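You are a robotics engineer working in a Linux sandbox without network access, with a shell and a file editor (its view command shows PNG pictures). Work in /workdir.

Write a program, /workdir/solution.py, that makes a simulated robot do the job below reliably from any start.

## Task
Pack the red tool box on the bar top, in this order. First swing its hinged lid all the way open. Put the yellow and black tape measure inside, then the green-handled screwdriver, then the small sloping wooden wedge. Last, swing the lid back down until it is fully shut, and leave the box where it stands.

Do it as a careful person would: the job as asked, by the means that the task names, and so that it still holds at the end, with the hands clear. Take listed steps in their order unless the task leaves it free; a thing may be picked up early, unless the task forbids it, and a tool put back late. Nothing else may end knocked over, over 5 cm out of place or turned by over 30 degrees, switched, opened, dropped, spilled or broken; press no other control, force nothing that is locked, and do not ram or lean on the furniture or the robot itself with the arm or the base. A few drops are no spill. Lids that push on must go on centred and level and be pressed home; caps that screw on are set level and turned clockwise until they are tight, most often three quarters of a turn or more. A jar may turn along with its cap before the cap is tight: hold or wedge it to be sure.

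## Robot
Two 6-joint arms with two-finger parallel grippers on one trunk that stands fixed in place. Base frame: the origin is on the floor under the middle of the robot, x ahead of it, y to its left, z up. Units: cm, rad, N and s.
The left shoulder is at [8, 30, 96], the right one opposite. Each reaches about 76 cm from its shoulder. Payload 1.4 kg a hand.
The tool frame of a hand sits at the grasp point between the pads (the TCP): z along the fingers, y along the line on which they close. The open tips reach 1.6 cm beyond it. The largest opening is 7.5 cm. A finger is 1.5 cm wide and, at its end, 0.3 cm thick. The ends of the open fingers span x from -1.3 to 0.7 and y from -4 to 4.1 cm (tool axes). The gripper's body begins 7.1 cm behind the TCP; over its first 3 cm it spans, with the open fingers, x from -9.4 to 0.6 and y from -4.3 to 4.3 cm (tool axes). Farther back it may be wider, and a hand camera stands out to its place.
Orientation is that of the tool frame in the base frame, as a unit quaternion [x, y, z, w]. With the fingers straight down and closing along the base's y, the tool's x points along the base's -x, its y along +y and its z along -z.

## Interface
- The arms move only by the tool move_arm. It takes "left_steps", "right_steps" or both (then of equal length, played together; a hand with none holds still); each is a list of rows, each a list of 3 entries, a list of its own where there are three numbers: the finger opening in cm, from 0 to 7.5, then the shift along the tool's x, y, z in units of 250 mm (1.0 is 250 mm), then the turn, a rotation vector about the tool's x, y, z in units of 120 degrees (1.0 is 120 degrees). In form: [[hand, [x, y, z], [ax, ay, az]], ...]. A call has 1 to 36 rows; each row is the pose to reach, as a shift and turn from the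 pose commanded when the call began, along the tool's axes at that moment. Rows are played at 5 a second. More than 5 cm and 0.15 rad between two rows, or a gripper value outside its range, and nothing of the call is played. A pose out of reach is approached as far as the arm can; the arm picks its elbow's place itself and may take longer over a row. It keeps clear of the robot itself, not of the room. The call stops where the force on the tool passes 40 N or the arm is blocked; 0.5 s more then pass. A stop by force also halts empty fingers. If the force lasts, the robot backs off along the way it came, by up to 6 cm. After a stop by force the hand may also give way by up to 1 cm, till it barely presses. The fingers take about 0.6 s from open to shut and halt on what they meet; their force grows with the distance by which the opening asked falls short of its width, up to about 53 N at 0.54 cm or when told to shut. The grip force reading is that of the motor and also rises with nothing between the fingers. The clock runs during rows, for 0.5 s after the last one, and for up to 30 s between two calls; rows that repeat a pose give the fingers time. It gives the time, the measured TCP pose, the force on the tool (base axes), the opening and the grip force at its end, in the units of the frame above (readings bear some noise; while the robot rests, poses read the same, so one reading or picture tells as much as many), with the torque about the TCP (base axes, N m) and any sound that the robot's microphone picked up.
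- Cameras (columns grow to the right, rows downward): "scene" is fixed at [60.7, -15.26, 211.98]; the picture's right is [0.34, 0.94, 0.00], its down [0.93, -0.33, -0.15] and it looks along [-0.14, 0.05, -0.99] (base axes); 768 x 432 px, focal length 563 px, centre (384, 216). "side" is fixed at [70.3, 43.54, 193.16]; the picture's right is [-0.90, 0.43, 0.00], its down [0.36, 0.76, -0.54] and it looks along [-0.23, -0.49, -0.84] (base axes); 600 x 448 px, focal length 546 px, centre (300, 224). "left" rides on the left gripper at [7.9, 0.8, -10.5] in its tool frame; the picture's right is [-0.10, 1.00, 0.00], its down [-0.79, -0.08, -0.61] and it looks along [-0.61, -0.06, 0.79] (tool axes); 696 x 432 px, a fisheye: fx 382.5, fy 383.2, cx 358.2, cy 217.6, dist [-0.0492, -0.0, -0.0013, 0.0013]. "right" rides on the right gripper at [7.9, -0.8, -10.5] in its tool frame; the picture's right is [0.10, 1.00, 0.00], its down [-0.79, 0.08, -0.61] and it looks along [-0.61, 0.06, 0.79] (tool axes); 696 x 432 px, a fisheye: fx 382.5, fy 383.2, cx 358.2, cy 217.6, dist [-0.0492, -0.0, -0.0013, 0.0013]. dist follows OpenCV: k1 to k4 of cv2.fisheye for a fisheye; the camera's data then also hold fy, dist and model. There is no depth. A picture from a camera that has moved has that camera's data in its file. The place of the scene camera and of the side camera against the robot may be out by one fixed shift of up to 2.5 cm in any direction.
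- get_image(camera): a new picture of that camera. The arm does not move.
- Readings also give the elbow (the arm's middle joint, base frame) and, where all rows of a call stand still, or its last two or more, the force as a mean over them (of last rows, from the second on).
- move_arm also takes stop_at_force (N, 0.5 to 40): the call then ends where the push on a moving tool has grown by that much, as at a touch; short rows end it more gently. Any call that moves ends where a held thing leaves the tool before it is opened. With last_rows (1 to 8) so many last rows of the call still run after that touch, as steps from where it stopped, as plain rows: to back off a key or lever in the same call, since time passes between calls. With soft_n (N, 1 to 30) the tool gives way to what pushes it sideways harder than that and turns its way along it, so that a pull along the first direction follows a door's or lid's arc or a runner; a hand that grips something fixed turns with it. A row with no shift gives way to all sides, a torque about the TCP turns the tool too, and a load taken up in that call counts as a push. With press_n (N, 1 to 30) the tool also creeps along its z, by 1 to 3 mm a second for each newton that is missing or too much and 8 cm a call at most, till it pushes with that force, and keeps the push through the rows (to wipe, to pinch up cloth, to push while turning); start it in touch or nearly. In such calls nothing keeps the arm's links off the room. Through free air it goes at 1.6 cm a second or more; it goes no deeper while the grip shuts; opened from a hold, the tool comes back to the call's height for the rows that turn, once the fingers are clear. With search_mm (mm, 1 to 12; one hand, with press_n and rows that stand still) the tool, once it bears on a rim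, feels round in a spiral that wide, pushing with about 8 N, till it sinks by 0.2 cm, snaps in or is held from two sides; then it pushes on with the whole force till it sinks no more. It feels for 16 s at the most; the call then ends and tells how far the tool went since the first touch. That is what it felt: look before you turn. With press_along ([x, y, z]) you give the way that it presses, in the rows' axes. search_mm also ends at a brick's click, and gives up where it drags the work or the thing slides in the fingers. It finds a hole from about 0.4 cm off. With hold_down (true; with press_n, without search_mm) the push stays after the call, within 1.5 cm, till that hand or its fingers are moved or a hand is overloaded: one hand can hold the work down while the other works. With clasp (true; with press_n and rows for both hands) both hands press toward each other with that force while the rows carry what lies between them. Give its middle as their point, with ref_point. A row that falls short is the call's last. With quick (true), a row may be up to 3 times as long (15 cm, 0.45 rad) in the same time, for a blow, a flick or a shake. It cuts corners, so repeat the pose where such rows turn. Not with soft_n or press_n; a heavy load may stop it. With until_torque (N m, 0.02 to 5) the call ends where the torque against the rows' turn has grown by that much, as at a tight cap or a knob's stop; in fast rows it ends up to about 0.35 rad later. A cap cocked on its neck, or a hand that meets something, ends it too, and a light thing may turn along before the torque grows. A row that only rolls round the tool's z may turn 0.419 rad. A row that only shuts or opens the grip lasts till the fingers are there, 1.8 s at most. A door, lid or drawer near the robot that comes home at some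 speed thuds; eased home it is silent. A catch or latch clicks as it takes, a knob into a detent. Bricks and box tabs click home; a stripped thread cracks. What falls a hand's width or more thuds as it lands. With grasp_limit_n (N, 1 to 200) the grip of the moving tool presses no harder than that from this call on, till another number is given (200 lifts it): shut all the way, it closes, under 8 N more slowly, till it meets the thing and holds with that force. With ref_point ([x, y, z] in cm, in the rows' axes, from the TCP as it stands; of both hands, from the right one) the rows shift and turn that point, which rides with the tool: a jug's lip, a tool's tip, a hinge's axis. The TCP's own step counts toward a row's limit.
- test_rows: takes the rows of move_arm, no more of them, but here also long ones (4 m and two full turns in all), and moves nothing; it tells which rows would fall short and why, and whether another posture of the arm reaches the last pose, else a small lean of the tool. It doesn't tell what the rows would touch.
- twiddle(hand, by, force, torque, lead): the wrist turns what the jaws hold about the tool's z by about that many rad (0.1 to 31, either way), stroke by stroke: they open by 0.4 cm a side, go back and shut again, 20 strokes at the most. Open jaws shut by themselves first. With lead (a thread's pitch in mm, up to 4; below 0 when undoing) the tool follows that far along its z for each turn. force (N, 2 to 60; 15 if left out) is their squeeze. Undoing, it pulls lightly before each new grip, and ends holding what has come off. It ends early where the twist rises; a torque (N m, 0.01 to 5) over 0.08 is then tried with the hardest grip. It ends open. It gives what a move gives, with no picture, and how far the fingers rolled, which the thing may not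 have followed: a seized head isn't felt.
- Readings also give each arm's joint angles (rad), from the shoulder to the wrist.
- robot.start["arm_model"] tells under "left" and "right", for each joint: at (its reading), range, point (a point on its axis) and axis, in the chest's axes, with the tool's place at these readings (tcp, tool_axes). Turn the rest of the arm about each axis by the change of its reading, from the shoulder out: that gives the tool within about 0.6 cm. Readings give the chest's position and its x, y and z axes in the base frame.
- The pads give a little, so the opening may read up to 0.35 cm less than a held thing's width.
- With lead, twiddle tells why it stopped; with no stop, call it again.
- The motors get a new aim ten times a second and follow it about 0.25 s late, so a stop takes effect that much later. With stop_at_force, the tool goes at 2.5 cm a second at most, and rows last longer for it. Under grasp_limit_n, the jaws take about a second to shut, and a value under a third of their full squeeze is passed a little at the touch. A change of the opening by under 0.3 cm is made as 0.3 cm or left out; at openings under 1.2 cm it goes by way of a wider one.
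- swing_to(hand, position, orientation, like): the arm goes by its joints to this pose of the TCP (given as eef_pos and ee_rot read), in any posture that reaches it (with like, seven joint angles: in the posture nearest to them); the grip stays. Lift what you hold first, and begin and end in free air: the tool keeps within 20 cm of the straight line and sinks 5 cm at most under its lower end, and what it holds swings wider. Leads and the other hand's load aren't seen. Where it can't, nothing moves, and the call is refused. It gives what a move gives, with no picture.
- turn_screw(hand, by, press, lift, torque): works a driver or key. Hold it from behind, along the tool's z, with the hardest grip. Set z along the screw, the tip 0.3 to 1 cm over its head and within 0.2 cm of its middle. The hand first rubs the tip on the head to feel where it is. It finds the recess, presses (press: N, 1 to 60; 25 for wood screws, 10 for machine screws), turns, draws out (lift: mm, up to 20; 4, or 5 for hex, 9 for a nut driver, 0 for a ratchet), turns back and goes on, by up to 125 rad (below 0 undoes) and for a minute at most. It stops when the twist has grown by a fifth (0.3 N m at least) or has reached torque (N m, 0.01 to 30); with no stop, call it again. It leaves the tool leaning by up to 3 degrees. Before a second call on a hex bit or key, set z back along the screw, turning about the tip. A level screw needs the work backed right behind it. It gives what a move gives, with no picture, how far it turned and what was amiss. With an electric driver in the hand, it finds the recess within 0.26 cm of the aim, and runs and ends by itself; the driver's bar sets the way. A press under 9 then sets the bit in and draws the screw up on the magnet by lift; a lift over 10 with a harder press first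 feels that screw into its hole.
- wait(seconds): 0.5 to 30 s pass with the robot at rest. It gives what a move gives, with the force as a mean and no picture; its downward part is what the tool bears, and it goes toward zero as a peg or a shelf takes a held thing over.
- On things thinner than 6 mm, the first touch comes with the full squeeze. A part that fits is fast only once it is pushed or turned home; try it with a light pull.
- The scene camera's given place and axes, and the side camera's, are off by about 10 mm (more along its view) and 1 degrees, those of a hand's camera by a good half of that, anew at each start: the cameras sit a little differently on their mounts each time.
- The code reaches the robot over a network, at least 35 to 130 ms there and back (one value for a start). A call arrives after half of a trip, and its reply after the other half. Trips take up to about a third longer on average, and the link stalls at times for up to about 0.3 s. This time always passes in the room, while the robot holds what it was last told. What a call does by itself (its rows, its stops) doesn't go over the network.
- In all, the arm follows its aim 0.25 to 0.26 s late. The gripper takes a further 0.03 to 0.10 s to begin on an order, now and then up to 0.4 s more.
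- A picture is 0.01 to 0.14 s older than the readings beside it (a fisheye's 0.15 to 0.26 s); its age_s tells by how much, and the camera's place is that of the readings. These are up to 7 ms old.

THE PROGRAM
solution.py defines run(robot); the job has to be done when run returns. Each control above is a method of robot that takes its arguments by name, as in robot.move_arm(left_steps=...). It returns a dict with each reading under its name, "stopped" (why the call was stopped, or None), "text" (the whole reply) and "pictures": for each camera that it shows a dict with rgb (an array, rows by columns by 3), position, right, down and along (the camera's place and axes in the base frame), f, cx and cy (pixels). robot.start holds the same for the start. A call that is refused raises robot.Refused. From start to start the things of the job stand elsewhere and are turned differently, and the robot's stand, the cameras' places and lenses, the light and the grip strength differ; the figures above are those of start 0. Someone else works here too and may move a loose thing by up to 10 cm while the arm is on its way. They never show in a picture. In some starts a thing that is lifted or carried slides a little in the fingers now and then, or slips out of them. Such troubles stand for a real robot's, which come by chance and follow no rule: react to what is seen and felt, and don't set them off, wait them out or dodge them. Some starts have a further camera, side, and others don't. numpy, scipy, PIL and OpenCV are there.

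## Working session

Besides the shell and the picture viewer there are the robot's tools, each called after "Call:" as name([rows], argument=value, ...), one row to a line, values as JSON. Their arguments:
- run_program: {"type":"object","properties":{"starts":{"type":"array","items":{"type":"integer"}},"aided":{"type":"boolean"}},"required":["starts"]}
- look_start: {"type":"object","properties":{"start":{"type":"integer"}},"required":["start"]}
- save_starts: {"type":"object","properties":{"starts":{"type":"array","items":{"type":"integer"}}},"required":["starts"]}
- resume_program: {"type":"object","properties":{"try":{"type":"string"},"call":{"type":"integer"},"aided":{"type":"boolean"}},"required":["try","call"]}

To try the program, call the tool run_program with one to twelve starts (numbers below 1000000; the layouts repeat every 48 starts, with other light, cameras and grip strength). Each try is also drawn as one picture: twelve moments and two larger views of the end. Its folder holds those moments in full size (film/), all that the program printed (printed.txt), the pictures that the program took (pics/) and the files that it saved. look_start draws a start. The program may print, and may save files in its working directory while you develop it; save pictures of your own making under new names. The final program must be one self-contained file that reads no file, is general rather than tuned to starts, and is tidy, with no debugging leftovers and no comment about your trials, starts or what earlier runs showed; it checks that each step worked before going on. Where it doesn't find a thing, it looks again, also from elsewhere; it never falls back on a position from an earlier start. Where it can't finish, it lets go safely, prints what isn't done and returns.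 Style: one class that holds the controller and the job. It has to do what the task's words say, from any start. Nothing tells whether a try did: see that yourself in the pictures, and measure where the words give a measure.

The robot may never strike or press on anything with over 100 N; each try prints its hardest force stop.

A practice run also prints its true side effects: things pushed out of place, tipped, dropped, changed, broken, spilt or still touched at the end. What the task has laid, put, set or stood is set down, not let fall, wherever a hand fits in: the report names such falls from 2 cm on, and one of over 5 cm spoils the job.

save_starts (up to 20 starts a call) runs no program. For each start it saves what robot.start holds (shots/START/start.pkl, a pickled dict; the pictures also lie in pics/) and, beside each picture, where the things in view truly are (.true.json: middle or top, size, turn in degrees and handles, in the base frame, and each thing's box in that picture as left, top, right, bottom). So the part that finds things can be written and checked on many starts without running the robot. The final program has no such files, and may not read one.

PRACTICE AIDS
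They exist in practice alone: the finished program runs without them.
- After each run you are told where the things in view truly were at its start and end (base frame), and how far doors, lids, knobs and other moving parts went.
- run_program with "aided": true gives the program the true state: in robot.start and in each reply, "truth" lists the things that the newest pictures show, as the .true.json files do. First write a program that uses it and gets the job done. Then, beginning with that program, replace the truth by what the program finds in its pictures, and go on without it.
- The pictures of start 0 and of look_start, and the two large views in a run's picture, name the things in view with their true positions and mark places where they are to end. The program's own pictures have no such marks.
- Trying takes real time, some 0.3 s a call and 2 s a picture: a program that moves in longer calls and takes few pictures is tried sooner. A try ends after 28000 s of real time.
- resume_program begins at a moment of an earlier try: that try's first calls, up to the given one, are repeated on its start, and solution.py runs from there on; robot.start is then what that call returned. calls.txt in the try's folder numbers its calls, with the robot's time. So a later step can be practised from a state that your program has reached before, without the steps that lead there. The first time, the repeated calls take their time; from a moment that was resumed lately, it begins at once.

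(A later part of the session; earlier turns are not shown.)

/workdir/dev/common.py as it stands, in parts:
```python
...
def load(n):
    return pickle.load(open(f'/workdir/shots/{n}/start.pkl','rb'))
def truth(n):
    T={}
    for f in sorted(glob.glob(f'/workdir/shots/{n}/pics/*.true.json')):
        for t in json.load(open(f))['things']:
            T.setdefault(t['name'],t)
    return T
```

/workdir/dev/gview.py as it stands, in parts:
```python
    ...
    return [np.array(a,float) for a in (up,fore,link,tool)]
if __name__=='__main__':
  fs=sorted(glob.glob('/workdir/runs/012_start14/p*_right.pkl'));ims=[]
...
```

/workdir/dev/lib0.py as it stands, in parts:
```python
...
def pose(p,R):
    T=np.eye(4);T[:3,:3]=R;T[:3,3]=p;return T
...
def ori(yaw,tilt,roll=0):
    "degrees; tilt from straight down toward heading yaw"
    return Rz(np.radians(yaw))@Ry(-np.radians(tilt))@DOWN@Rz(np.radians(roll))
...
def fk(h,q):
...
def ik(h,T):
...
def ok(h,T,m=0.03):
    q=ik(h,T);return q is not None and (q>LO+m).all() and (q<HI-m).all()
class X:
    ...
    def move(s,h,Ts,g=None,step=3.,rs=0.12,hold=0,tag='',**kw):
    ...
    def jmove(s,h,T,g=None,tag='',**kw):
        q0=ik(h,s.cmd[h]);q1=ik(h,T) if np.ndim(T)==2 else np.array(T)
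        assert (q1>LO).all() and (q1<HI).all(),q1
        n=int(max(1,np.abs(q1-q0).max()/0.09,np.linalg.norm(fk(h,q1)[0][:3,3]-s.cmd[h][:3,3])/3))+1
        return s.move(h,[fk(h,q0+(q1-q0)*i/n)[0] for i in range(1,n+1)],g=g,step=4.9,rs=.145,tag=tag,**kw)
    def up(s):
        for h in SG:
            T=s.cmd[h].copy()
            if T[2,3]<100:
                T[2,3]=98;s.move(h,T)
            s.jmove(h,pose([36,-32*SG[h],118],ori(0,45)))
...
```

View /workdir/dev/c.jpg

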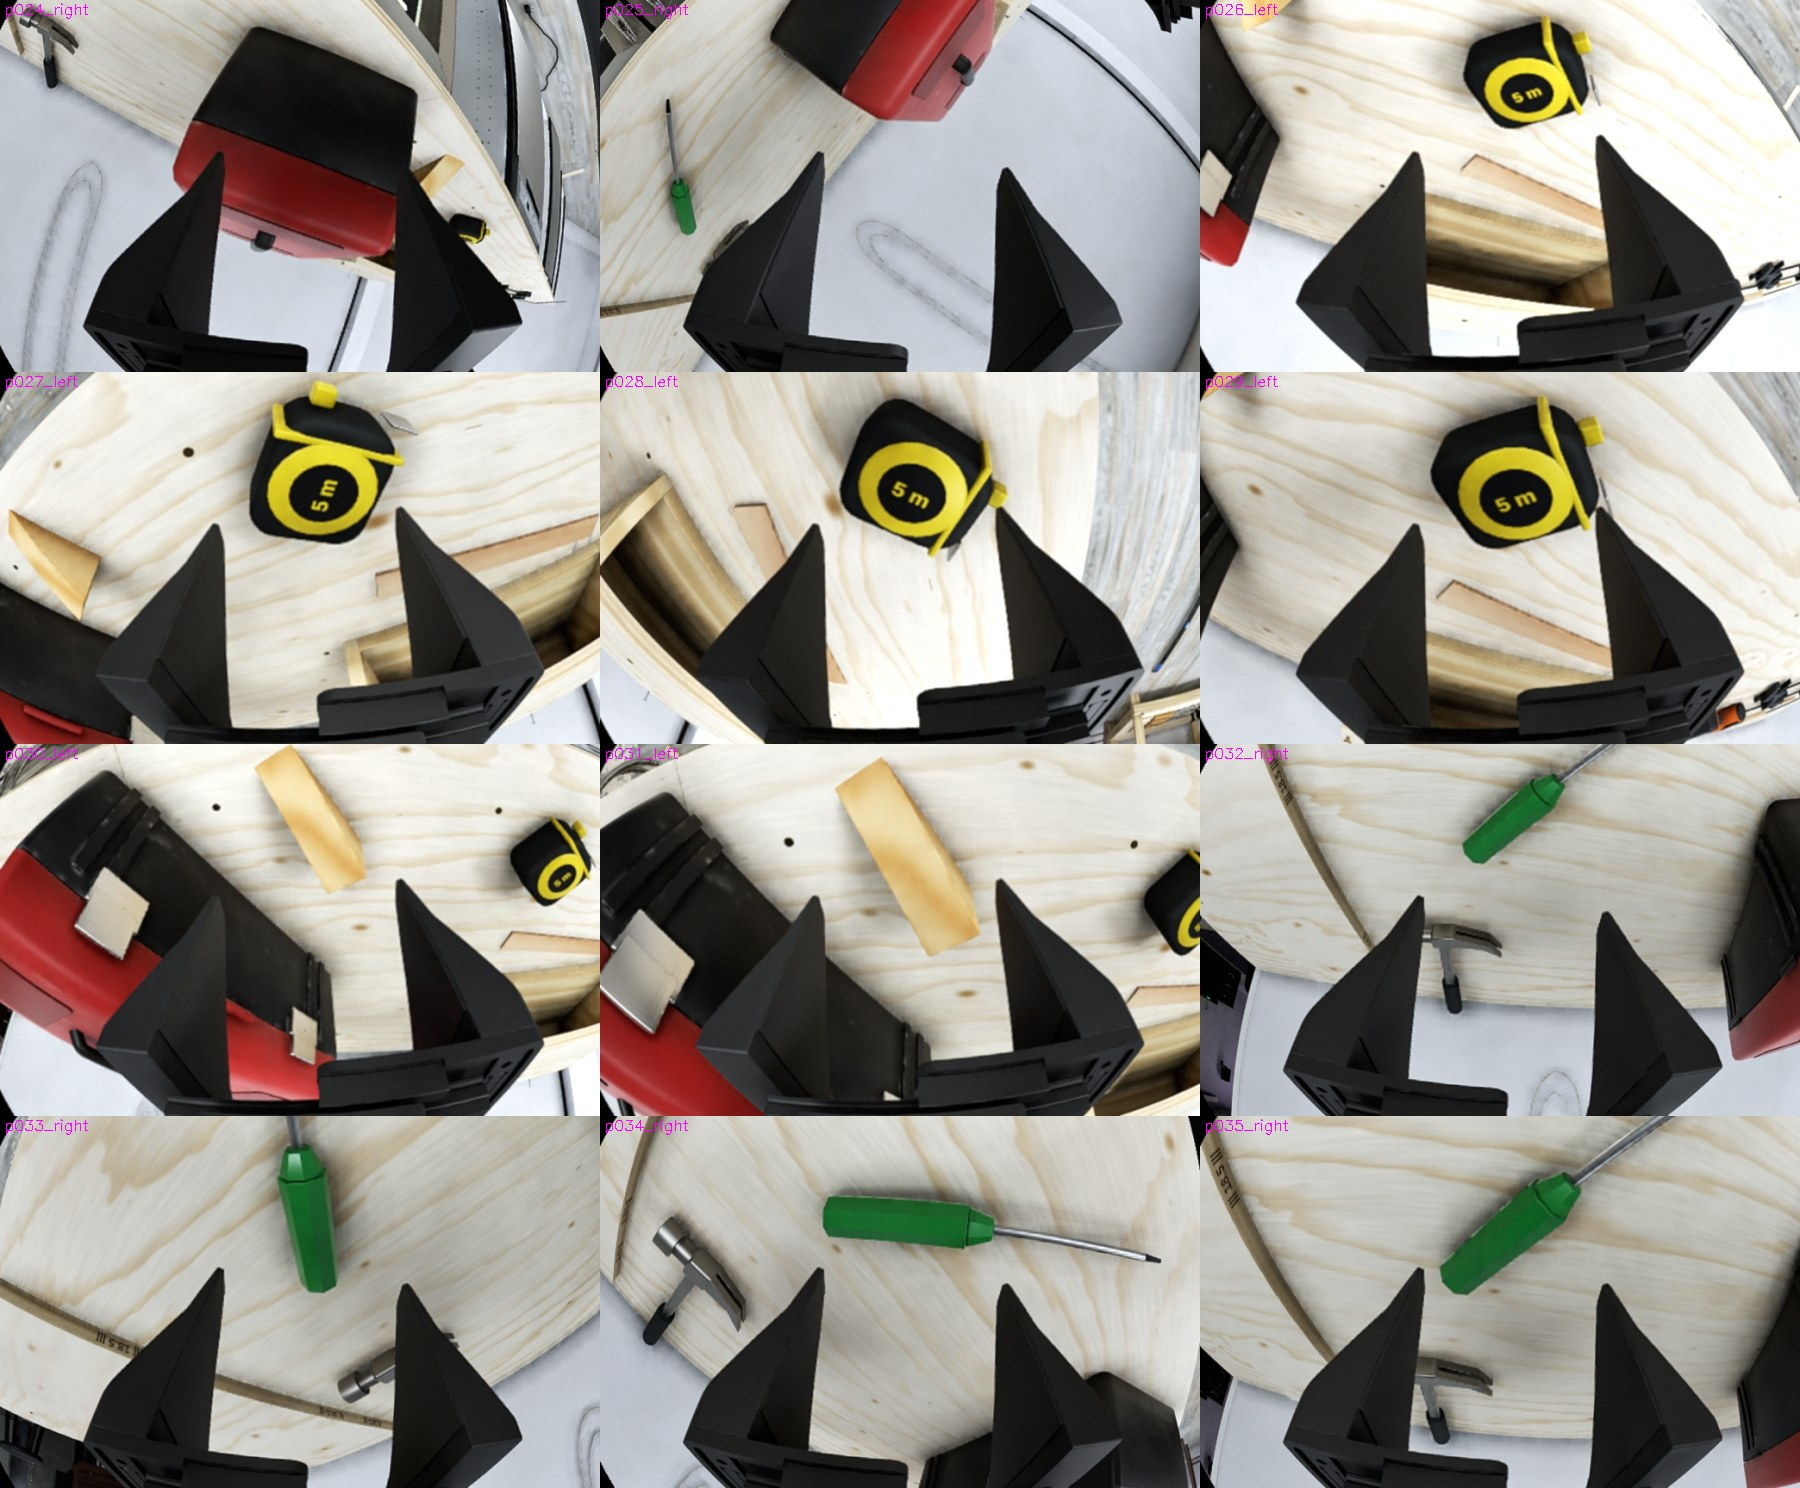

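```bash
cd /workdir/dev; cat e2.py; cat > e7.py <<'E'
def run(robot):
    x=X(robot);x.up();h='left'
    T=pose([48,34,103],ori(5,30));x.jmove(h,T,hold=2);q0=ik(h,T);log=[]
    rng=np.random.default_rng(0)
    seq=[0,.01,.02,.03,.033,.036,.039,.03,.025,.02,.015,.01,.005,0,-.01,-.012,-.014,-.014,0,.01,.02]
    for a in seq:
        q=q0+a*np.array([1,1,1,2,2,2]);x.move(h,fk(h,q)[0]);log.append([q-q0,x.q(h)-q0]);
    for a in (.1,0,-.1,0):
        q=q0+a*np.array([1,-1,1,1,1,1]);x.move(h,fk(h,q)[0],step=1);log.append([q-q0,x.q(h)-q0])
        x.last=robot.wait(seconds=1);log.append([q-q0,x.q(h)-q0])
    np.save('log.npy',log)
E
cat lib0.py e7.py > ../solution.py
```

```text
def run(robot):
    x=X(robot);B=x.boxframe();x.up()
    R=ori(-55,88,90)
    low=np.sign(-R[2,1])
    def at(p,R): return pose((B@[*p,1])[:3]-R@[0,low*3.75,1.6],R)
    def tip(): print('      tip in box',(np.linalg.inv(B)@x.meas('left')@[0,low*3.75,1.6,1])[:3], 'tq',x.last['left_ft_torque'], [k for k in x.last if 'sound' in k], x.last.get('sound'))
    x.jmove('left',at([0,16,12],R),tag='pre')
    x.move('left',at([0,12.5,12],R),tag='near');tip()
    x.move('left',at([0,10.4,12],R),step=.4,tag='touch');tip();x.pic('left');x.lid()
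    for z in (14,16,18,20,22,24,26):
        x.move('left',at([0,10.4,z],R),step=1,hold=3,tag='lift%d'%z);tip();x.lid();x.pic('left')
        if x.truth['tool box lid']['now']>8:break
    x.pic('side')
    x.move('left',at([0,10.4,16],R),step=1,tag='down');tip();x.lid();x.pic('left')
    x.move('left',at([0,10.4,14],R),step=1,tag='down');tip();x.lid();x.pic('left')
    x.last=robot.wait(seconds=2);x.lid()
```

Call:
run_program(starts=[3,20])

```text
start 3: the program ran to its end; ended at 38 s after 34 calls; force stops 0; side effects: none; picture: runs/013_start3/film.png
truly, at the start (base frame, cm): tool box lid middle [67.9, -10.8, 106.2], turned to -0.0 degrees (shut 0.0, open 105.0); tape measure middle [55.5, 28.8, 91.7], turned 142.0 degrees; tool box middle [68.0, -10.9, 95.6], turned -150.0 degrees; cross head screwdriver middle [73.2, -41.3, 90.8], turned -3.0 degrees; pine wedge middle [53.4, 5.4, 92.0], turned 30.0 degrees; dishwasher start button middle [45.0, 33.0, 81.9], slid to -0.0 (shut 0.0, open 0.2); tape measure lock middle [51.1, 30.7, 91.7], slid to 0.0 (shut 0.0, open 1.3); cancel button middle [45.0, 42.5, 81.5], slid to -0.0 (shut 0.0, open 0.2); tape hook middle [54.3, 34.2, 91.7], slid to -0.0 (shut 0.0, open 60.0); rinse program button middle [45.0, 47.5, 81.5], slid to -0.0 (shut 0.0, open 0.2); rapid program button middle [45.0, 49.8, 81.5], slid to -0.0 (shut 0.0, open 0.2); glass program button middle [45.0, 52.2, 81.5], slid to -0.0 (shut 0.0, open 0.2); eco program button middle [45.0, 54.5, 81.5], slid to -0.0 (shut 0.0, open 0.2); cooler door lock middle [45.1, -57.0, 85.1], turned to 0.0 degrees (shut 90.0, open 0.0); normal program button middle [45.0, 56.8, 81.5], slid to -0.0 (shut 0.0, open 0.2); heavy program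 button middle [45.0, 59.2, 81.5], slid to -0.0 (shut 0.0, open 0.2)
truly, at the end (base frame, cm): tool box lid middle [67.9, -10.8, 106.2], turned to -0.0 degrees (shut 0.0, open 105.0); tape measure middle [55.5, 28.8, 91.7], turned 142.0 degrees; tool box middle [68.0, -10.9, 95.6], turned -150.0 degrees; cross head screwdriver middle [73.2, -41.3, 90.8], turned -3.0 degrees; pine wedge middle [53.4, 5.4, 92.0], turned 30.0 degrees; tape measure lock middle [51.1, 30.7, 91.7], slid to 0.0 (shut 0.0, open 1.3); tape hook middle [54.3, 34.2, 91.7], slid to -0.0 (shut 0.0, open 60.0); dishwasher start button middle [45.0, 33.0, 81.9], slid to -0.0 (shut 0.0, open 0.2); cancel button middle [45.0, 42.5, 81.5], slid to -0.0 (shut 0.0, open 0.2); rinse program button middle [45.0, 47.5, 81.5], slid to -0.0 (shut 0.0, open 0.2); rapid program button middle [45.0, 49.8, 81.5], slid to -0.0 (shut 0.0, open 0.2); glass program button middle [45.0, 52.2, 81.5], slid to -0.0 (shut 0.0, open 0.2); eco program button middle [45.0, 54.5, 81.5], slid to -0.0 (shut 0.0, open 0.2); pine lath middle [73.8, 42.5, 89.7], turned -97.0 degrees; normal program button middle [45.0, 56.8, 81.5], slid to -0.0 (shut 0.0, open 0.2); heavy program button middle [45.0, 59.2, 81.5], slid to -0.0 (shut 0.0, open 0.2)
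truly, parts that move: tool box lid turns from 0 (shut) to 105 (open) degrees: -0 at the start, -0 to -0 on the way, -0 at the end; dishwasher start button slides from 0 (shut) to 2 (open) mm: -0 at the start, -0 to -0 on the way, -0 at the end; tape measure lock slides from 0 (shut) to 13 (open) mm: 0 at the start, 0 to 0 on the way, 0 at the end; cancel button slides from 0 (shut) to 2 (open) mm: -0 at the start, -0 to -0 on the way, -0 at the end; tape hook slides from 0 (shut) to 600 (open) mm: -0 at the start, -0 to -0 on the way, -0 at the end; rinse program button slides from 0 (shut) to 2 (open) mm: -0 at the start, -0 to -0 on the way, -0 at the end; rapid program button slides from 0 (shut) to 2 (open) mm: -0 at the start, -0 to -0 on the way, -0 at the end; glass program button slides from 0 (shut) to 2 (open) mm: -0 at the start, -0 to -0 on the way, -0 at the end

start 20: the program ran to its end; ended at 39 s after 33 calls; force stops 0; side effects: none; picture: runs/013_start20/film.png
truly, at the start (base frame, cm): tool box lid middle [57.9, -8.0, 106.2], turned to -0.0 degrees (shut 0.0, open 105.0); tape measure middle [40.0, 30.4, 91.7], turned 46.0 degrees; tool box middle [58.0, -8.1, 95.6], turned -150.0 degrees; cross head screwdriver middle [54.1, -38.6, 90.8], turned 3.0 degrees; pine wedge middle [43.4, 8.2, 92.0], turned 30.0 degrees; cooler door lock middle [35.1, -27.0, 85.1], turned to 0.0 degrees (shut 90.0, open 0.0); tape measure lock middle [42.4, 34.5, 91.7], slid to 0.0 (shut 0.0, open 1.3); dishwasher start button middle [35.0, 63.0, 81.9], slid to -0.0 (shut 0.0, open 0.2); mixer bottle middle [53.0, -22.0, 70.4], turned -50.0 degrees; cancel button middle [35.0, 72.5, 81.5], slid to -0.0 (shut 0.0, open 0.2); drink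 can middle [57.9, -30.3, 65.4], turned -90.0 degrees; rinse program button middle [35.0, 77.5, 81.5], slid to -0.0 (shut 0.0, open 0.2); cooler can door middle [37.2, -26.4, 49.4], turned to 0.0 degrees (shut 0.0, open 100.0); rapid program button middle [35.0, 79.8, 81.5], slid to -0.0 (shut 0.0, open 0.2); glass program button middle [35.0, 82.2, 81.5], slid to -0.0 (shut 0.0, open 0.2)
truly, at the end (base frame, cm): tool box lid middle [57.9, -8.0, 106.2], turned to -0.0 degrees (shut 0.0, open 105.0); tape measure middle [40.0, 30.4, 91.7], turned 46.0 degrees; tool box middle [58.0, -8.1, 95.6], turned -150.0 degrees; cross head screwdriver middle [54.1, -38.6, 90.8], turned 3.0 degrees; pine wedge middle [43.4, 8.2, 92.0], turned 30.0 degrees; cooler door lock middle [35.1, -27.0, 85.1], turned to 0.0 degrees (shut 90.0, open 0.0); dishwasher start button middle [35.0, 63.0, 81.9], slid to -0.0 (shut 0.0, open 0.2); pine lath middle [63.8, 72.5, 89.7], turned -97.0 degrees
truly, parts that move: tool box lid turns from 0 (shut) to 105 (open) degrees: -0 at the start, -0 to -0 on the way, -0 at the end; cooler door lock turns from 90 (shut) to 0 (open) degrees: 0 at the start, 0 to 0 on the way, 0 at the end; tape measure lock slides from 0 (shut) to 13 (open) mm: 0 at the start, 0 to 0 on the way, 0 at the end; dishwasher start button slides from 0 (shut) to 2 (open) mm: -0 at the start, -0 to -0 on the way, -0 at the end; cancel button slides from 0 (shut) to 2 (open) mm: -0 at the start, -0 to -0 on the way, -0 at the end; rinse program button slides from 0 (shut) to 2 (open) mm: -0 at the start, -0 to -0 on the way, -0 at the end; cooler can door turns from 0 (shut) to 100 (open) degrees: 0 at the start, 0 to 0 on the way, 0 at the end; rapid program button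 slides from 0 (shut) to 2 (open) mm: -0 at the start, -0 to -0 on the way, -0 at the end
```

```bash
cd /workdir/dev; python3 - <<'E'
import numpy as np,glob
np.set_printoptions(precision=0,suppress=True,linewidth=200)
L=[np.load(f) for f in sorted(glob.glob('../runs/013*/log.npy'))]
for i in range(len(L[0])): print('%4.0f'%(L[0][i,0,0]*1000),*[' | meas '+' '.join('%4.0f'%v for v in l[i,1]*1000)+' lag '+' '.join('%4.0f'%v for v in (l[i,0]-l[i,1])*1000) for l in L])
E
```

```text
   0  | meas   -0   -9  -10   14   -9   -9 lag    0    9   10  -14    9    9  | meas   -3  -12   -1    6   -7   -5 lag    3   12    1   -6    7    5
  10  | meas    3    0    1   20   14   12 lag    7   10    9   -0    6    8  | meas    5    0   11   11   12   10 lag    5   10   -1    9    8   10
  20  | meas   14    2   27   27   36   31 lag    6   18   -7   13    4    9  | meas   17   12   23   37   34   35 lag    3    8   -3    3    6    5
  30  | meas   24   17   27   53   52   47 lag    6   13    3    7    8   13  | meas   24   21   29   56   52   56 lag    6    9    1    4    8    4
  33  | meas   26   19   34   56   57   59 lag    7   14   -1   10    9    7  | meas   26   28   29   65   55   61 lag    7    5    4    1   11    5
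  36  | meas   31   21   36   65   66   68 lag    5   15   -0    7    6    4  | meas   33   29   36   68   68   68 lag    3    7   -0    4    4    4
  39  | meas   35   31   39   81   69   68 lag    4    8   -0   -3    9   10  | meas   33   33   39   77   71   75 lag    6    6   -0    1    7    3
  30  | meas   31   31   36   67   62   61 lag   -1   -1   -6   -7   -2   -1  | meas   28   31   39   67   59   58 lag    2   -1   -9   -7    1    2
  25  | meas   30   29   30   53   55   52 lag   -5   -4   -5   -3   -5   -2  | meas   26   31   34   54   52   51 lag   -1   -6   -9   -4   -2   -1
  20  | meas   26   26   30   44   47   45 lag   -6   -6  -10   -4   -7   -5  | meas   19   31   20   53   45   40 lag    1  -11   -0  -13   -5   -0
  15  | meas   19   24   16   40   31   33 lag   -4   -9   -1  -10   -1   -3  | meas   16   28   20   37   34   35 lag   -1  -13   -5   -7   -4   -5
  10  | meas   12   22   15   30   21   21 lag   -2  -12   -5  -10   -1   -1  | meas   12   19   13   21   24   24 lag   -2   -9   -3   -1   -4   -4
   5  | meas    9   15    4   18   15   16 lag   -4  -10    1   -8   -5   -6  | meas    7   17    4   21   14   14 lag   -2  -12    1  -11   -4   -4
   0  | meas    3   15    2   13    1    5 lag   -3  -15   -2  -13   -1   -5  | meas    3    8    2    6    8    5 lag   -3   -8   -2   -6   -8   -5
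 -10  | meas   -5    2   -5  -17  -16  -17 lag   -5  -12   -5   -3   -4   -3  | meas   -9    2   -5  -10  -16  -19 lag   -1  -12   -5  -10   -4   -1
 -12  | meas   -9    0  -10  -17  -23  -24 lag   -3  -12   -2   -7   -1   -0  | meas  -10    2  -12  -10  -18  -21 lag   -2  -14   -0  -14   -6   -3
 -14  | meas  -10   -4  -10  -21  -27  -24 lag   -4  -10   -4   -7   -1   -4  | meas  -14    2  -22  -14  -23  -24 lag    0  -16    8  -14   -5   -4
 -14  | meas  -10   -4  -10  -22  -27  -24 lag   -4  -10   -4   -6   -1   -4  | meas  -14    2  -22  -15  -23  -24 lag    0  -16    8  -13   -5   -4
   0  | meas   -3   -2   -8   -8   -2   -3 lag    3    2    8    8    2    3  | meas   -3    2  -13   -5   -4   -7 lag    3   -2   13    5    4    7
  10  | meas    5    2    2   16   12   14 lag    5    8    8    4    8    6  | meas    9    3   -6   25   17   17 lag    1    7   16   -5    3    3
  20  | meas   16    8    8   34   36   31 lag    4   12   12    6    4    9  | meas   17    8   13   40   38   37 lag    3   12    7   -0    2    3
 100  | meas   99  -91   95   95   92   98 lag    1   -9    5    5    8    2  | meas   98  -89   88   96   92   98 lag    2  -11   12    4    8    2
 100  | meas   99  -91   95   93   92   98 lag    1   -9    5    7    8    2  | meas   98  -88   88   98   92   98 lag    2  -12   12    2    8    2
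   0  | meas    9   -5   -1   13    8    7 lag   -9    5    1  -13   -8   -7  | meas    3  -12   13    7   10    7 lag   -3   12  -13   -7  -10   -7
   0  | meas    9   -5   -1   13    8    5 lag   -9    5    1  -13   -8   -5  | meas    3  -12   13    7   12    7 lag   -3   12  -13   -7  -12   -7
-100  | meas  -94   85  -87  -97  -93  -91 lag   -6   15  -13   -3   -7   -9  | meas  -98   92  -95  -96  -93  -94 lag   -2    8   -5   -4   -7   -6
-100  | meas  -94   84  -87  -97  -93  -91 lag   -6   16  -13   -3   -7   -9  | meas  -98   92  -97  -96  -91  -92 lag   -2    8   -3   -4   -9   -8
   0  | meas   -5    8   -6   -8  -11   -5 lag    5   -8    6    8   11    5  | meas   -3    7   -3  -10   -4   -7 lag    3   -7    3   10    4    7
   0  | meas   -5    8   -6   -8  -11   -5 lag    5   -8    6    8   11    5  | meas   -3    7   -1  -10   -6   -7 lag    3   -7    1   10    6    7
```

```bash
cd /workdir/dev; cat > geo.py <<'E'
import numpy as np
from types import SimpleNamespace as Record
from scipy.spatial.transform import Rotation
np.set_printoptions(precision=2,suppress=True,linewidth=170)
SIDE={'left':-1,'right':1}
LOW=np.array([-2.583,-1.536,0.035,-1.536,0.035,-2.059]);HIGH=np.array([3.019,2.059,3.054,1.536,3.107,2.059])
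TABLE=89.5
def turn(axis,angle):
    angle=np.asarray(angle,float);T=np.zeros(angle.shape+(4,4));i,j=(axis+1)%3,(axis+2)%3
    T[...,axis,axis]=T[...,3,3]=1;T[...,i,i]=T[...,j,j]=np.cos(angle);T[...,j,i]=np.sin(angle);T[...,i,j]=-np.sin(angle)
    return T
def shift(*p):
    p=np.asarray(p[0],float) if len(p)==1 else np.stack(np.broadcast_arrays(*p),-1)
    T=np.tile(np.eye(4),p.shape[:-1]+(1,1));T[...,:3,3]=p;return T
def apply(T,P): return np.asarray(P,float)@np.swapaxes(T[...,:3,:3],-1,-2)+(T[...,None,:3,3] if T.ndim>2 else T[:3,3])
inv=np.linalg.inv;rad=np.radians
def aim(heading,tilt,roll=0): return turn(2,rad(heading))@turn(1,np.pi-rad(tilt))@turn(2,rad(roll))
def grid(*a): return [g.ravel() for g in np.meshgrid(*a,indexing='ij')]
def links(h,q):
    s=SIDE[h];q=np.asarray(q,float)
    up=shift(6,-30*s,96)@turn(2,s*q[...,0])@shift(2,0,0)@turn(1,q[...,1])
    fore=up@shift(0,0,26.4)@turn(1,q[...,2]-np.pi/2)
    wrist=fore@shift(24.5,0,6)@turn(1,q[...,3])
    tool=wrist@shift(7.4,0,0)@turn(2,s*(np.pi/2-q[...,4]))@turn(0,s*q[...,5])@(shift(16.63,0,-4.4)@turn(1,np.pi/2))
    return up,fore,wrist,tool
def joints(h,T):
    s=SIDE[h];W=T[...,:3,3]-16.63*T[...,:3,2]-4.4*T[...,:3,0]-[6,-30*s,96]
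    yaw=np.arctan2(W[...,1],W[...,0]);M=turn(2,-yaw)@T@turn(1,-np.pi/2)
    swing=np.arcsin(np.clip(M[...,1,0],-1,1));pitch=np.arctan2(-M[...,2,0],M[...,0,0])
    N=turn(2,-swing)@turn(1,-pitch)@M
    out=np.hypot(W[...,0],W[...,1])-2-7.4*np.cos(pitch);up=W[...,2]+7.4*np.sin(pitch)
    a,b=26.4,np.hypot(24.5,6);c=(out**2+up**2-a*a-b*b)/(2*a*b)
    bend=np.arccos(np.where(abs(c)<1,c,np.nan))
    q1=np.arctan2(out,up)-np.arctan2(b*np.sin(bend),a+b*np.cos(bend));q2=bend+np.arctan2(6,24.5)
    return np.stack([s*yaw,q1,q2,pitch-q1-q2+np.pi/2,np.pi/2-s*swing,s*np.arctan2(N[...,2,1],N[...,1,1])],-1)
LOWR=LOW+[.05,.05,.45,.05,.15,.05];HIGHR=HIGH-[.05,.05,.05,.05,.15,.05]
def slack(q): return np.nan_to_num(np.minimum(q-LOWR,HIGHR-q).min(-1),nan=-1)
def balls(h,g):
    up=[[0,0,z,4] for z in (8,14,20,26.4)]
    fore=[[x,0,6,3.3] for x in (4,9,14,19,24.5)]
    link=[[3,0,3,3.2],[7.4,0,6.3,4]]
    tool=[[-4.4,0,z,3.2] for z in (-11,-14,-17,-19)]+[[8.8,-.9*SIDE[h],-11.7,1.7]]+[[x,0,-12,.7] for x in (0,2,4,6)]
    tool+=[[x,y,-8.3,1.5] for x in (-.7,-3.2,-5.6,-8.1) for y in (-3.3,0,3.3)]
    tips=[]
    for s in (1,-1):
        tool+=[[x,s*(g/2+t),z,r] for x,z,t,r in ((-.5,-4,.6,1.1),(-2.2,-3,.5,1),(-.6,-6,.9,1.2),(-3.5,-5,.8,1.2),(-6,-6,.9,1.1),(-8.4,-6.6,.9,1))]
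        tips+=[[x,s*(g/2+t),z,r] for x,z,t,r in ((.35,1.25,.15,.35),(-.4,1.25,.15,.35),(-.2,-.3,.2,.8),(-.5,-2,.4,1))]
    return [np.array(a,float) for a in (up,fore,link,tool,tips)]
def boxdist(P,T,half):
    d=abs((P-T[:3,3].astype('f4'))@T[:3,:3].astype('f4'))-np.float32(half)
    m=np.maximum(np.maximum(d[...,0],d[...,1]),d[...,2]);d=np.maximum(d,0)
    return np.sqrt(np.einsum('...i,...i',d,d))+np.minimum(m,0)
def lidframe(B,a): return B@shift(0,-10.6,12.4)@turn(0,rad(a))@shift(0,10.6,-12.4)
def obstacles(B,a):
    L=lidframe(B,a)
    return [(B@shift(0,10.2,6.2),[20.1,.7,6.2]),(B@shift(0,-10,6.2),[20.1,.5,6.2]),(B@shift(19.6,0,6.2),[.5,10.4,6.2]),(B@shift(-19.6,0,6.2),[.5,10.4,6.2]),
            (L@shift(0,.2,15.1),[20.1,10.7,2.8]),(L@shift(0,0,19.5),[7.5,1.5,1.8])]
def clearance(h,q,g,obs,held=None):
    F=links(h,q);S=balls(h,g);F=F+(F[3],)
    P=np.concatenate([apply(f,s[:,:3]) for f,s in zip(F,S)],-2).astype('f4');r=np.concatenate([s[:,3] for s in S]);n=len(S[4])
    fl=P[...,2]-TABLE-r
    if held is not None:
        P=np.concatenate([P,apply(F[3],held[:,:3]).astype('f4')],-2);r=np.r_[r,held[:,3]]
    d=np.min([boxdist(P,*o) for o in obs],0)-r
    return np.minimum(d.min(-1),fl[...,1:-n].min(-1)),fl[...,-n:].min(-1)
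def pts(*a): return np.c_[tuple(grid(*a))]
TH={'tape':Record(b=np.c_[pts([-2.2,2.2],[-2,2],[1.5,2.9]),np.full(8,1.5)],c=np.array([0,0,2.2]),half=[4.3,3.7,2.2],grip=[0,0,2.2],w=7,tips=1.4,yaw=(0,),eps=(0,),open=7.5),
    'screw':Record(b=np.array([[x,0,1.3,1.3] for x in (-9.7,-7,-4.5,-2)]+[[x,0,1.3,.4] for x in (1,3,5,7,9,10.7)]),c=np.array([-2,0,1.3]),half=[11,1.3,1.3],grip=[-4.5,0,1.3],w=2.6,tips=.3,yaw=(0,-12,12,-24,24),eps=(0,-12,12),open=5.5),
    'wedge':Record(b=np.array([[x,y,z,.5] for x,z in ((-5,.5),(0,.5),(5,.5),(5,4.4),(0,2.1)) for y in (-1.3,1.3)]),c=np.array([1,0,2]),half=[5.5,1.8,2.5],grip=[2.3,0,2],w=3.6,tips=1.0,yaw=(0,-10,10,-20,20),eps=(0,-10,10),open=6.5)}
def grasps(h,k,O,obs):
    t=TH[k];dy,ep,ph,fl=grid(t.yaw,t.eps,np.arange(-50,51,5),(0,180))
    def mk(dy,ep):
        R=turn(2,rad(dy))@turn(0,rad(ep))@aim(0,ph,fl)
        T=shift(t.grip)@R;low=apply(T,pts([-.8,.7],[-t.open/2,t.open/2],[1.6]))[...,2].min(-1)
        return T@shift(0,0,(low-t.tips)/-T[:,2,2])
    G=mk(dy,ep);G0=mk(dy*0,ep*(k=='screw'));q=joints(h,O@G);sl=slack(q);i=np.flatnonzero(sl>0)
    out=[]
    if len(i):
        c=clearance(h,q[i],t.open,obs)[0]
        for j,cj in zip(i,c):
            if cj>1.0: out.append(Record(G=G[j],G0=G0[j],q=q[j],c=cj,sl=sl[j],dy=dy[j],ep=ep[j],ph=ph[j],fl=fl[j]))
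    return out
def places(h,k,G,B,obs,gap=.4,maxdrop=4.5):
    t=TH[k];held=np.c_[apply(inv(G),t.b[:,:3]),t.b[:,3]]
    yw,pi_,ro=grid(np.arange(0,360,15),np.arange(-40,41,10) if k!='screw' else np.arange(-20,21,5),(0,-12,12,-24,24))
    R=turn(2,rad(yw))@turn(0,rad(ro))@turn(1,rad(pi_))@shift(-t.c)
    low=(apply(R,t.b[:,:3])[...,2]-t.b[:,3]).min(-1);R=shift(0,0,.4+gap-low)@R;drop=gap-low-t.c[2]
    u,v=grid(np.arange(-15,12,2.),np.arange(-6,7,2.))
    T=(B@shift(u,v,0))[:,None]@(R@G)[None];T=T.reshape(-1,4,4);drop=np.tile(drop,len(u))
    q=joints(h,T);i=np.flatnonzero(slack(q)>0)
    if not len(i): return None
    c,f=clearance(h,q[i],min(7.5,t.w+2),obs,held);ok=(c>1.2)&(f>.5)
    if not ok.any(): return None
    i=i[ok];c=c[ok];j=np.argmin(drop[i]-.3*np.minimum(c,3))
    return Record(drop=drop[i[j]],c=c[j],n=len(i),T=T[i[j]])
if __name__=='__main__':
    from common import *
    import time,sys
    for n in range(int(sys.argv[1]),48,2):
        T=truth(n);B=shift(*T['tool box']['centre'][:2],TABLE)@turn(2,rad(30));obs=obstacles(B,105);line='%2d box %2d %3d'%(n,*B[:2,3]);t0=time.time()
        for k,nm,hs in (('tape','tape measure',['left']),('screw','cross head screwdriver',['right']),('wedge','pine wedge',['left','right'])):
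            O=shift(*T[nm]['centre'][:2],TABLE)@turn(2,rad(T[nm]['yaw']))
            for h in hs:
                gs=grasps(h,k,O,obs);seen={}
                for g in sorted(gs,key=lambda g:abs(g.dy)+abs(g.ep)):
                    if g.ph%10==0 or len(gs)<8: seen.setdefault((g.ph,g.fl),g)
                P=[(g,places(h,k,g.G0,B,obs)) for g in seen.values()];P=[(p.drop-.3*min(p.c,3),p.drop,p.c,g.ph,g.dy,g.ep) for g,p in P if p]
                line+=' | %s %s %3d '%(k[0],h[0],len(gs))+('d%.1f c%.1f %3d %3d %3d'%min(P)[1:] if P else '         -           ')
        print(line,'%.0fs'%(time.time()-t0),flush=True)
E
export OMP_NUM_THREADS=1 OPENBLAS_NUM_THREADS=1; python3 geo.py 0 > f0.txt & python3 geo.py 1 > f1.txt; wait; cat f0.txt f1.txt | sort -k3,3n -k4,4n
```

```text
 0 box 53  -6 | t l  14 d0.4 c2.5 -50   0   0 | s r 106 d0.4 c3.0  40   0   0 | w l 259 d0.6 c2.8  50   0   0 | w r  91 d0.4 c3.2  20   0  10 15s
31 box 53  -4 | t l   7 d0.4 c2.6  45   0   0 | s r 259 d0.4 c3.0  40   0   0 | w l 261 d0.4 c2.4  50   0   0 | w r  83 d0.4 c3.2  20 -10  10 22s
 2 box 53  -3 | t l  13 d0.4 c2.5  50   0   0 | s r 129 d0.4 c3.4 -30   0   0 | w l 258 d0.4 c2.6  30   0   0 | w r  73 d0.4 c3.4  40   0   0 12s
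18 box 53   2 | t l   9 d0.4 c3.0  30   0   0 | s r 138 d0.4 c3.3 -30   0   0 | w l 241 d0.4 c3.4  40   0   0 | w r  40 d0.4 c3.4  40   0   0 13s
33 box 53   2 | t l  11 d0.4 c3.0 -30   0   0 | s r  39 d0.4 c2.5 -50 -12  12 | w l 240 d0.4 c3.4  40   0   0 | w r  40 d0.4 c3.4  40   0   0 12s
47 box 53   5 | t l  10 d0.4 c3.0  30   0   0 | s r 224 d0.4 c3.0  40  24   0 | w l 231 d0.4 c3.4  40   0   0 | w r  27 d0.4 c3.4  40   0  10 24s
20 box 58  -8 | t l  14 d1.2 c1.8  50   0   0 | s r  71 d0.4 c3.0  40   0   0 | w l 206 d0.8 c2.0  50   0   0 | w r  79 d0.4 c3.4  40   0   0 11s
11 box 58  -7 | t l  23 d1.2 c1.8  50   0   0 | s r  58 d0.4 c3.2 -30   0 -12 | w l 206 d0.8 c2.0  50   0   0 | w r  77 d0.4 c3.4  40   0   0 11s
12 box 58  -7 | t l  30 d1.2 c1.8  50   0   0 | s r  60 d0.4 c3.1  40   0  12 | w l 205 d0.8 c2.0  50   0   0 | w r  77 d0.4 c3.4  40   0   0 13s
 8 box 58  -2 | t l  26 d0.8 c3.0 -50   0   0 | s r  75 d0.4 c3.0  40   0   0 | w l 204 d0.4 c2.0  50   0   0 | w r  50 d0.4 c3.4  40   0   0 9s
 7 box 58  -1 | t l   7 d0.4 c2.5 -50   0   0 | s r 143 d0.4 c3.0  40   0   0 | w l 208 d0.4 c2.4  50   0   0 | w r  42 d0.4 c3.4  40   0   0 10s
19 box 58   0 | t l  10 d0.4 c2.5 -50   0   0 | s r 161 d0.4 c3.0  40   0   0 | w l 207 d0.4 c2.4  50   0   0 | w r  35 d0.4 c3.4  40   0  10 10s
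 6 box 58   1 | t l   5 d0.4 c2.6  45   0   0 | s r 144 d0.4 c3.0  40   0   0 | w l 206 d0.4 c2.6  30  10 -10 | w r  28 d0.4 c3.4  40   0  10 9s
30 box 58   5 | t l  18 d0.4 c2.8  50   0   0 | s r  95 d0.4 c2.7 -40   0   0 | w l 196 d0.4 c3.4  40   0   0 | w r   8 d0.4 c2.4  50   0  10 12s
43 box 58   5 | t l  10 d0.4 c2.8 -50   0   0 | s r  74 d0.4 c2.7 -40 -24   0 | w l 195 d0.4 c3.4  40   0   0 | w r  12 d0.4 c2.4  50   0   0 16s
16 box 58   7 | t l  11 d0.4 c2.8 -50   0   0 | s r  61 d0.4 c2.5 -50   0 -12 | w l 193 d0.4 c3.4  40   0   0 | w r   4 d0.4 c2.4  50   0  10 11s
21 box 58   7 | t l  10 d0.4 c2.8  50   0   0 | s r 147 d0.4 c2.5 -50   0 -12 | w l 193 d0.4 c3.4  40   0   0 | w r   5 d0.4 c2.4  50   0  10 12s
24 box 58   7 | t l  13 d0.4 c2.8 -50   0   0 | s r 256 d0.4 c2.5  50   0 -12 | w l 193 d0.4 c3.4  40   0   0 | w r   3 d0.4 c2.4  50   0  10 14s
35 box 58   7 | t l  25 d0.4 c2.8 -50   0   0 | s r 130 d0.4 c2.5 -40   0   0 | w l 193 d0.4 c3.4  40   0   0 | w r   5 d0.4 c2.4  50   0  10 15s
44 box 58   8 | t l   6 d0.4 c3.0 -30   0   0 | s r  68 d0.4 c2.5  50   0  12 | w l 188 d0.4 c3.4  40   0   0 | w r   0          -            15s
10 box 58  10 | t l  20 d0.4 c3.0 -30   0   0 | s r 135 d0.4 c2.5 -50   0 -12 | w l 185 d0.4 c3.4  40   0   0 | w r   0          -            9s
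36 box 58  10 | t l   9 d0.4 c3.0  30   0   0 | s r 168 d0.4 c2.5  50   0 -12 | w l 186 d0.4 c3.4  40   0   0 | w r   0          -            15s
23 box 58  13 | t l  14 d0.4 c3.0  30   0   0 | s r 149 d0.4 c2.5  50   0 -12 | w l 178 d0.4 c3.4  40   0   0 | w r   0          -            10s
32 box 58  14 | t l  10 d0.4 c3.0  30   0   0 | s r  24 d0.4 c1.8  50   0  12 | w l 178 d0.4 c3.4  40   0   0 | w r   0          -            7s
37 box 59   2 | t l   6 d0.4 c2.5  50   0   0 | s r  75 d0.4 c3.1  40   0   0 | w l 194 d0.4 c2.4  50   0   0 | w r  21 d0.4 c2.4  50   0   0 9s
 9 box 63  -6 | t l  34 d1.8 c1.3 -30   0   0 | s r 250 d0.4 c3.0  40   0   0 | w l 155 d2.6 c1.8  40   0   0 | w r  48 d0.4 c3.1  40   0   0 11s
27 box 63  -3 | t l   0          -            | s r  96 d0.4 c3.1  40   0   0 | w l 159 d0.8 c1.2  50   0   0 | w r  39 d0.4 c2.4  50   0   0 5s
22 box 63  -2 | t l   4 d1.2 c1.8 -35   0   0 | s r 103 d0.4 c2.5 -50 -12  12 | w l 165 d0.6 c1.8  50   0   0 | w r  28 d0.4 c2.4  50   0   0 7s
28 box 63  -2 | t l   8 d0.8 c1.6  50   0   0 | s r 303 d0.4 c3.2  40   0  12 | w l 165 d0.8 c2.0  50   0   0 | w r  30 d0.4 c2.4  50   0   0 10s
29 box 63  -2 | t l   0          -            | s r 269 d0.4 c3.2  40  12  12 | w l 165 d0.8 c2.0  50   0   0 | w r  30 d0.4 c2.4  50   0   0 9s
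34 box 63  -1 | t l   9 d0.8 c1.6 -50   0   0 | s r  56 d0.4 c2.5  40   0  12 | w l 168 d0.6 c1.8  50   0   0 | w r  22 d0.4 c2.4  50   0   0 7s
 4 box 63   0 | t l  17 d0.4 c1.3  50   0   0 | s r 173 d0.4 c2.5  50   0 -12 | w l 166 d0.8 c3.2  20  10   0 | w r  15 d0.4 c2.4  50   0   0 7s
 5 box 63   0 | t l   8 d0.8 c1.6  50   0   0 | s r 137 d0.4 c2.5  50   0 -12 | w l 167 d0.6 c2.2  50   0   0 | w r  20 d0.4 c2.4  50   0   0 5s
 1 box 63   1 | t l   0          -            | s r  42 d0.4 c2.5  50   0  12 | w l 165 d0.8 c3.2  20  20   0 | w r  10 d0.4 c2.4  50   0   0 6s
13 box 63   4 | t l  11 d0.8 c3.0  50   0   0 | s r  89 d0.4 c2.5 -50  24 -12 | w l 162 d0.4 c2.0  50   0   0 | w r   2 d0.4 c2.4  50   0  10 7s
39 box 63  14 | t l   5 d0.4 c3.1 -45   0   0 | s r  64          -            | w l 152 d0.4 c3.4  40   0   0 | w r   0          -            8s
41 box 63  15 | t l  22 d0.4 c2.8  50   0   0 | s r 159 d1.5 c1.4 -50   0 -12 | w l 152 d0.4 c3.4  40   0   0 | w r   0          -            12s
40 box 63  17 | t l   8 d0.4 c2.8 -50   0   0 | s r  29          -            | w l 149 d0.4 c3.4  40   0   0 | w r   0          -            9s
42 box 63  19 | t l   0          -            | s r 202          -            | w l 149 d0.4 c3.4  40   0   0 | w r   0          -            6s
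17 box 64   2 | t l  10 d0.8 c1.6  50   0   0 | s r 107 d0.4 c2.5 -50   0 -12 | w l 150 d0.6 c2.2  50   0   0 | w r   5 d0.4 c1.8  50   0  10 5s
38 box 68 -11 | t l   8          -            | s r  51 d0.4 c2.5  50   0  12 | w l  74          -            | w r  49 d0.4 c2.4  50   0   0 7s
 3 box 68 -10 | t l   8          -            | s r   8 d0.4 c2.5  50   0  12 | w l  75          -            | w r  44 d0.4 c2.4  50   0   0 4s
14 box 68  -9 | t l  10          -            | s r  74 d0.4 c2.5 -50   0 -12 | w l  77          -            | w r  40 d0.4 c2.4  50   0   0 5s
25 box 68  -9 | t l   5          -            | s r 112 d0.4 c2.5  50   0 -12 | w l  79          -            | w r  38 d0.4 c2.4  50   0   0 5s
46 box 68  -9 | t l   6          -            | s r  24 d0.4 c2.5 -50   0 -12 | w l  78          -            | w r  40 d0.4 c2.4  50   0   0 6s
26 box 68  -8 | t l  22          -            | s r   0          -            | w l  90          -            | w r  34 d0.4 c2.4  50   0   0 5s
15 box 68  -4 | t l   0          -            | s r  19 d0.4 c2.5  50   0 -12 | w l 108 d4.1 c1.5  30   0   0 | w r  18 d0.4 c1.8  50   0   0 2s
45 box 68  -3 | t l   6          -            | s r  29 d0.4 c2.1 -50   0  12 | w l 112 d3.9 c1.2  30   0   0 | w r  12 d0.4 c1.8  50   0   0 7s
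```

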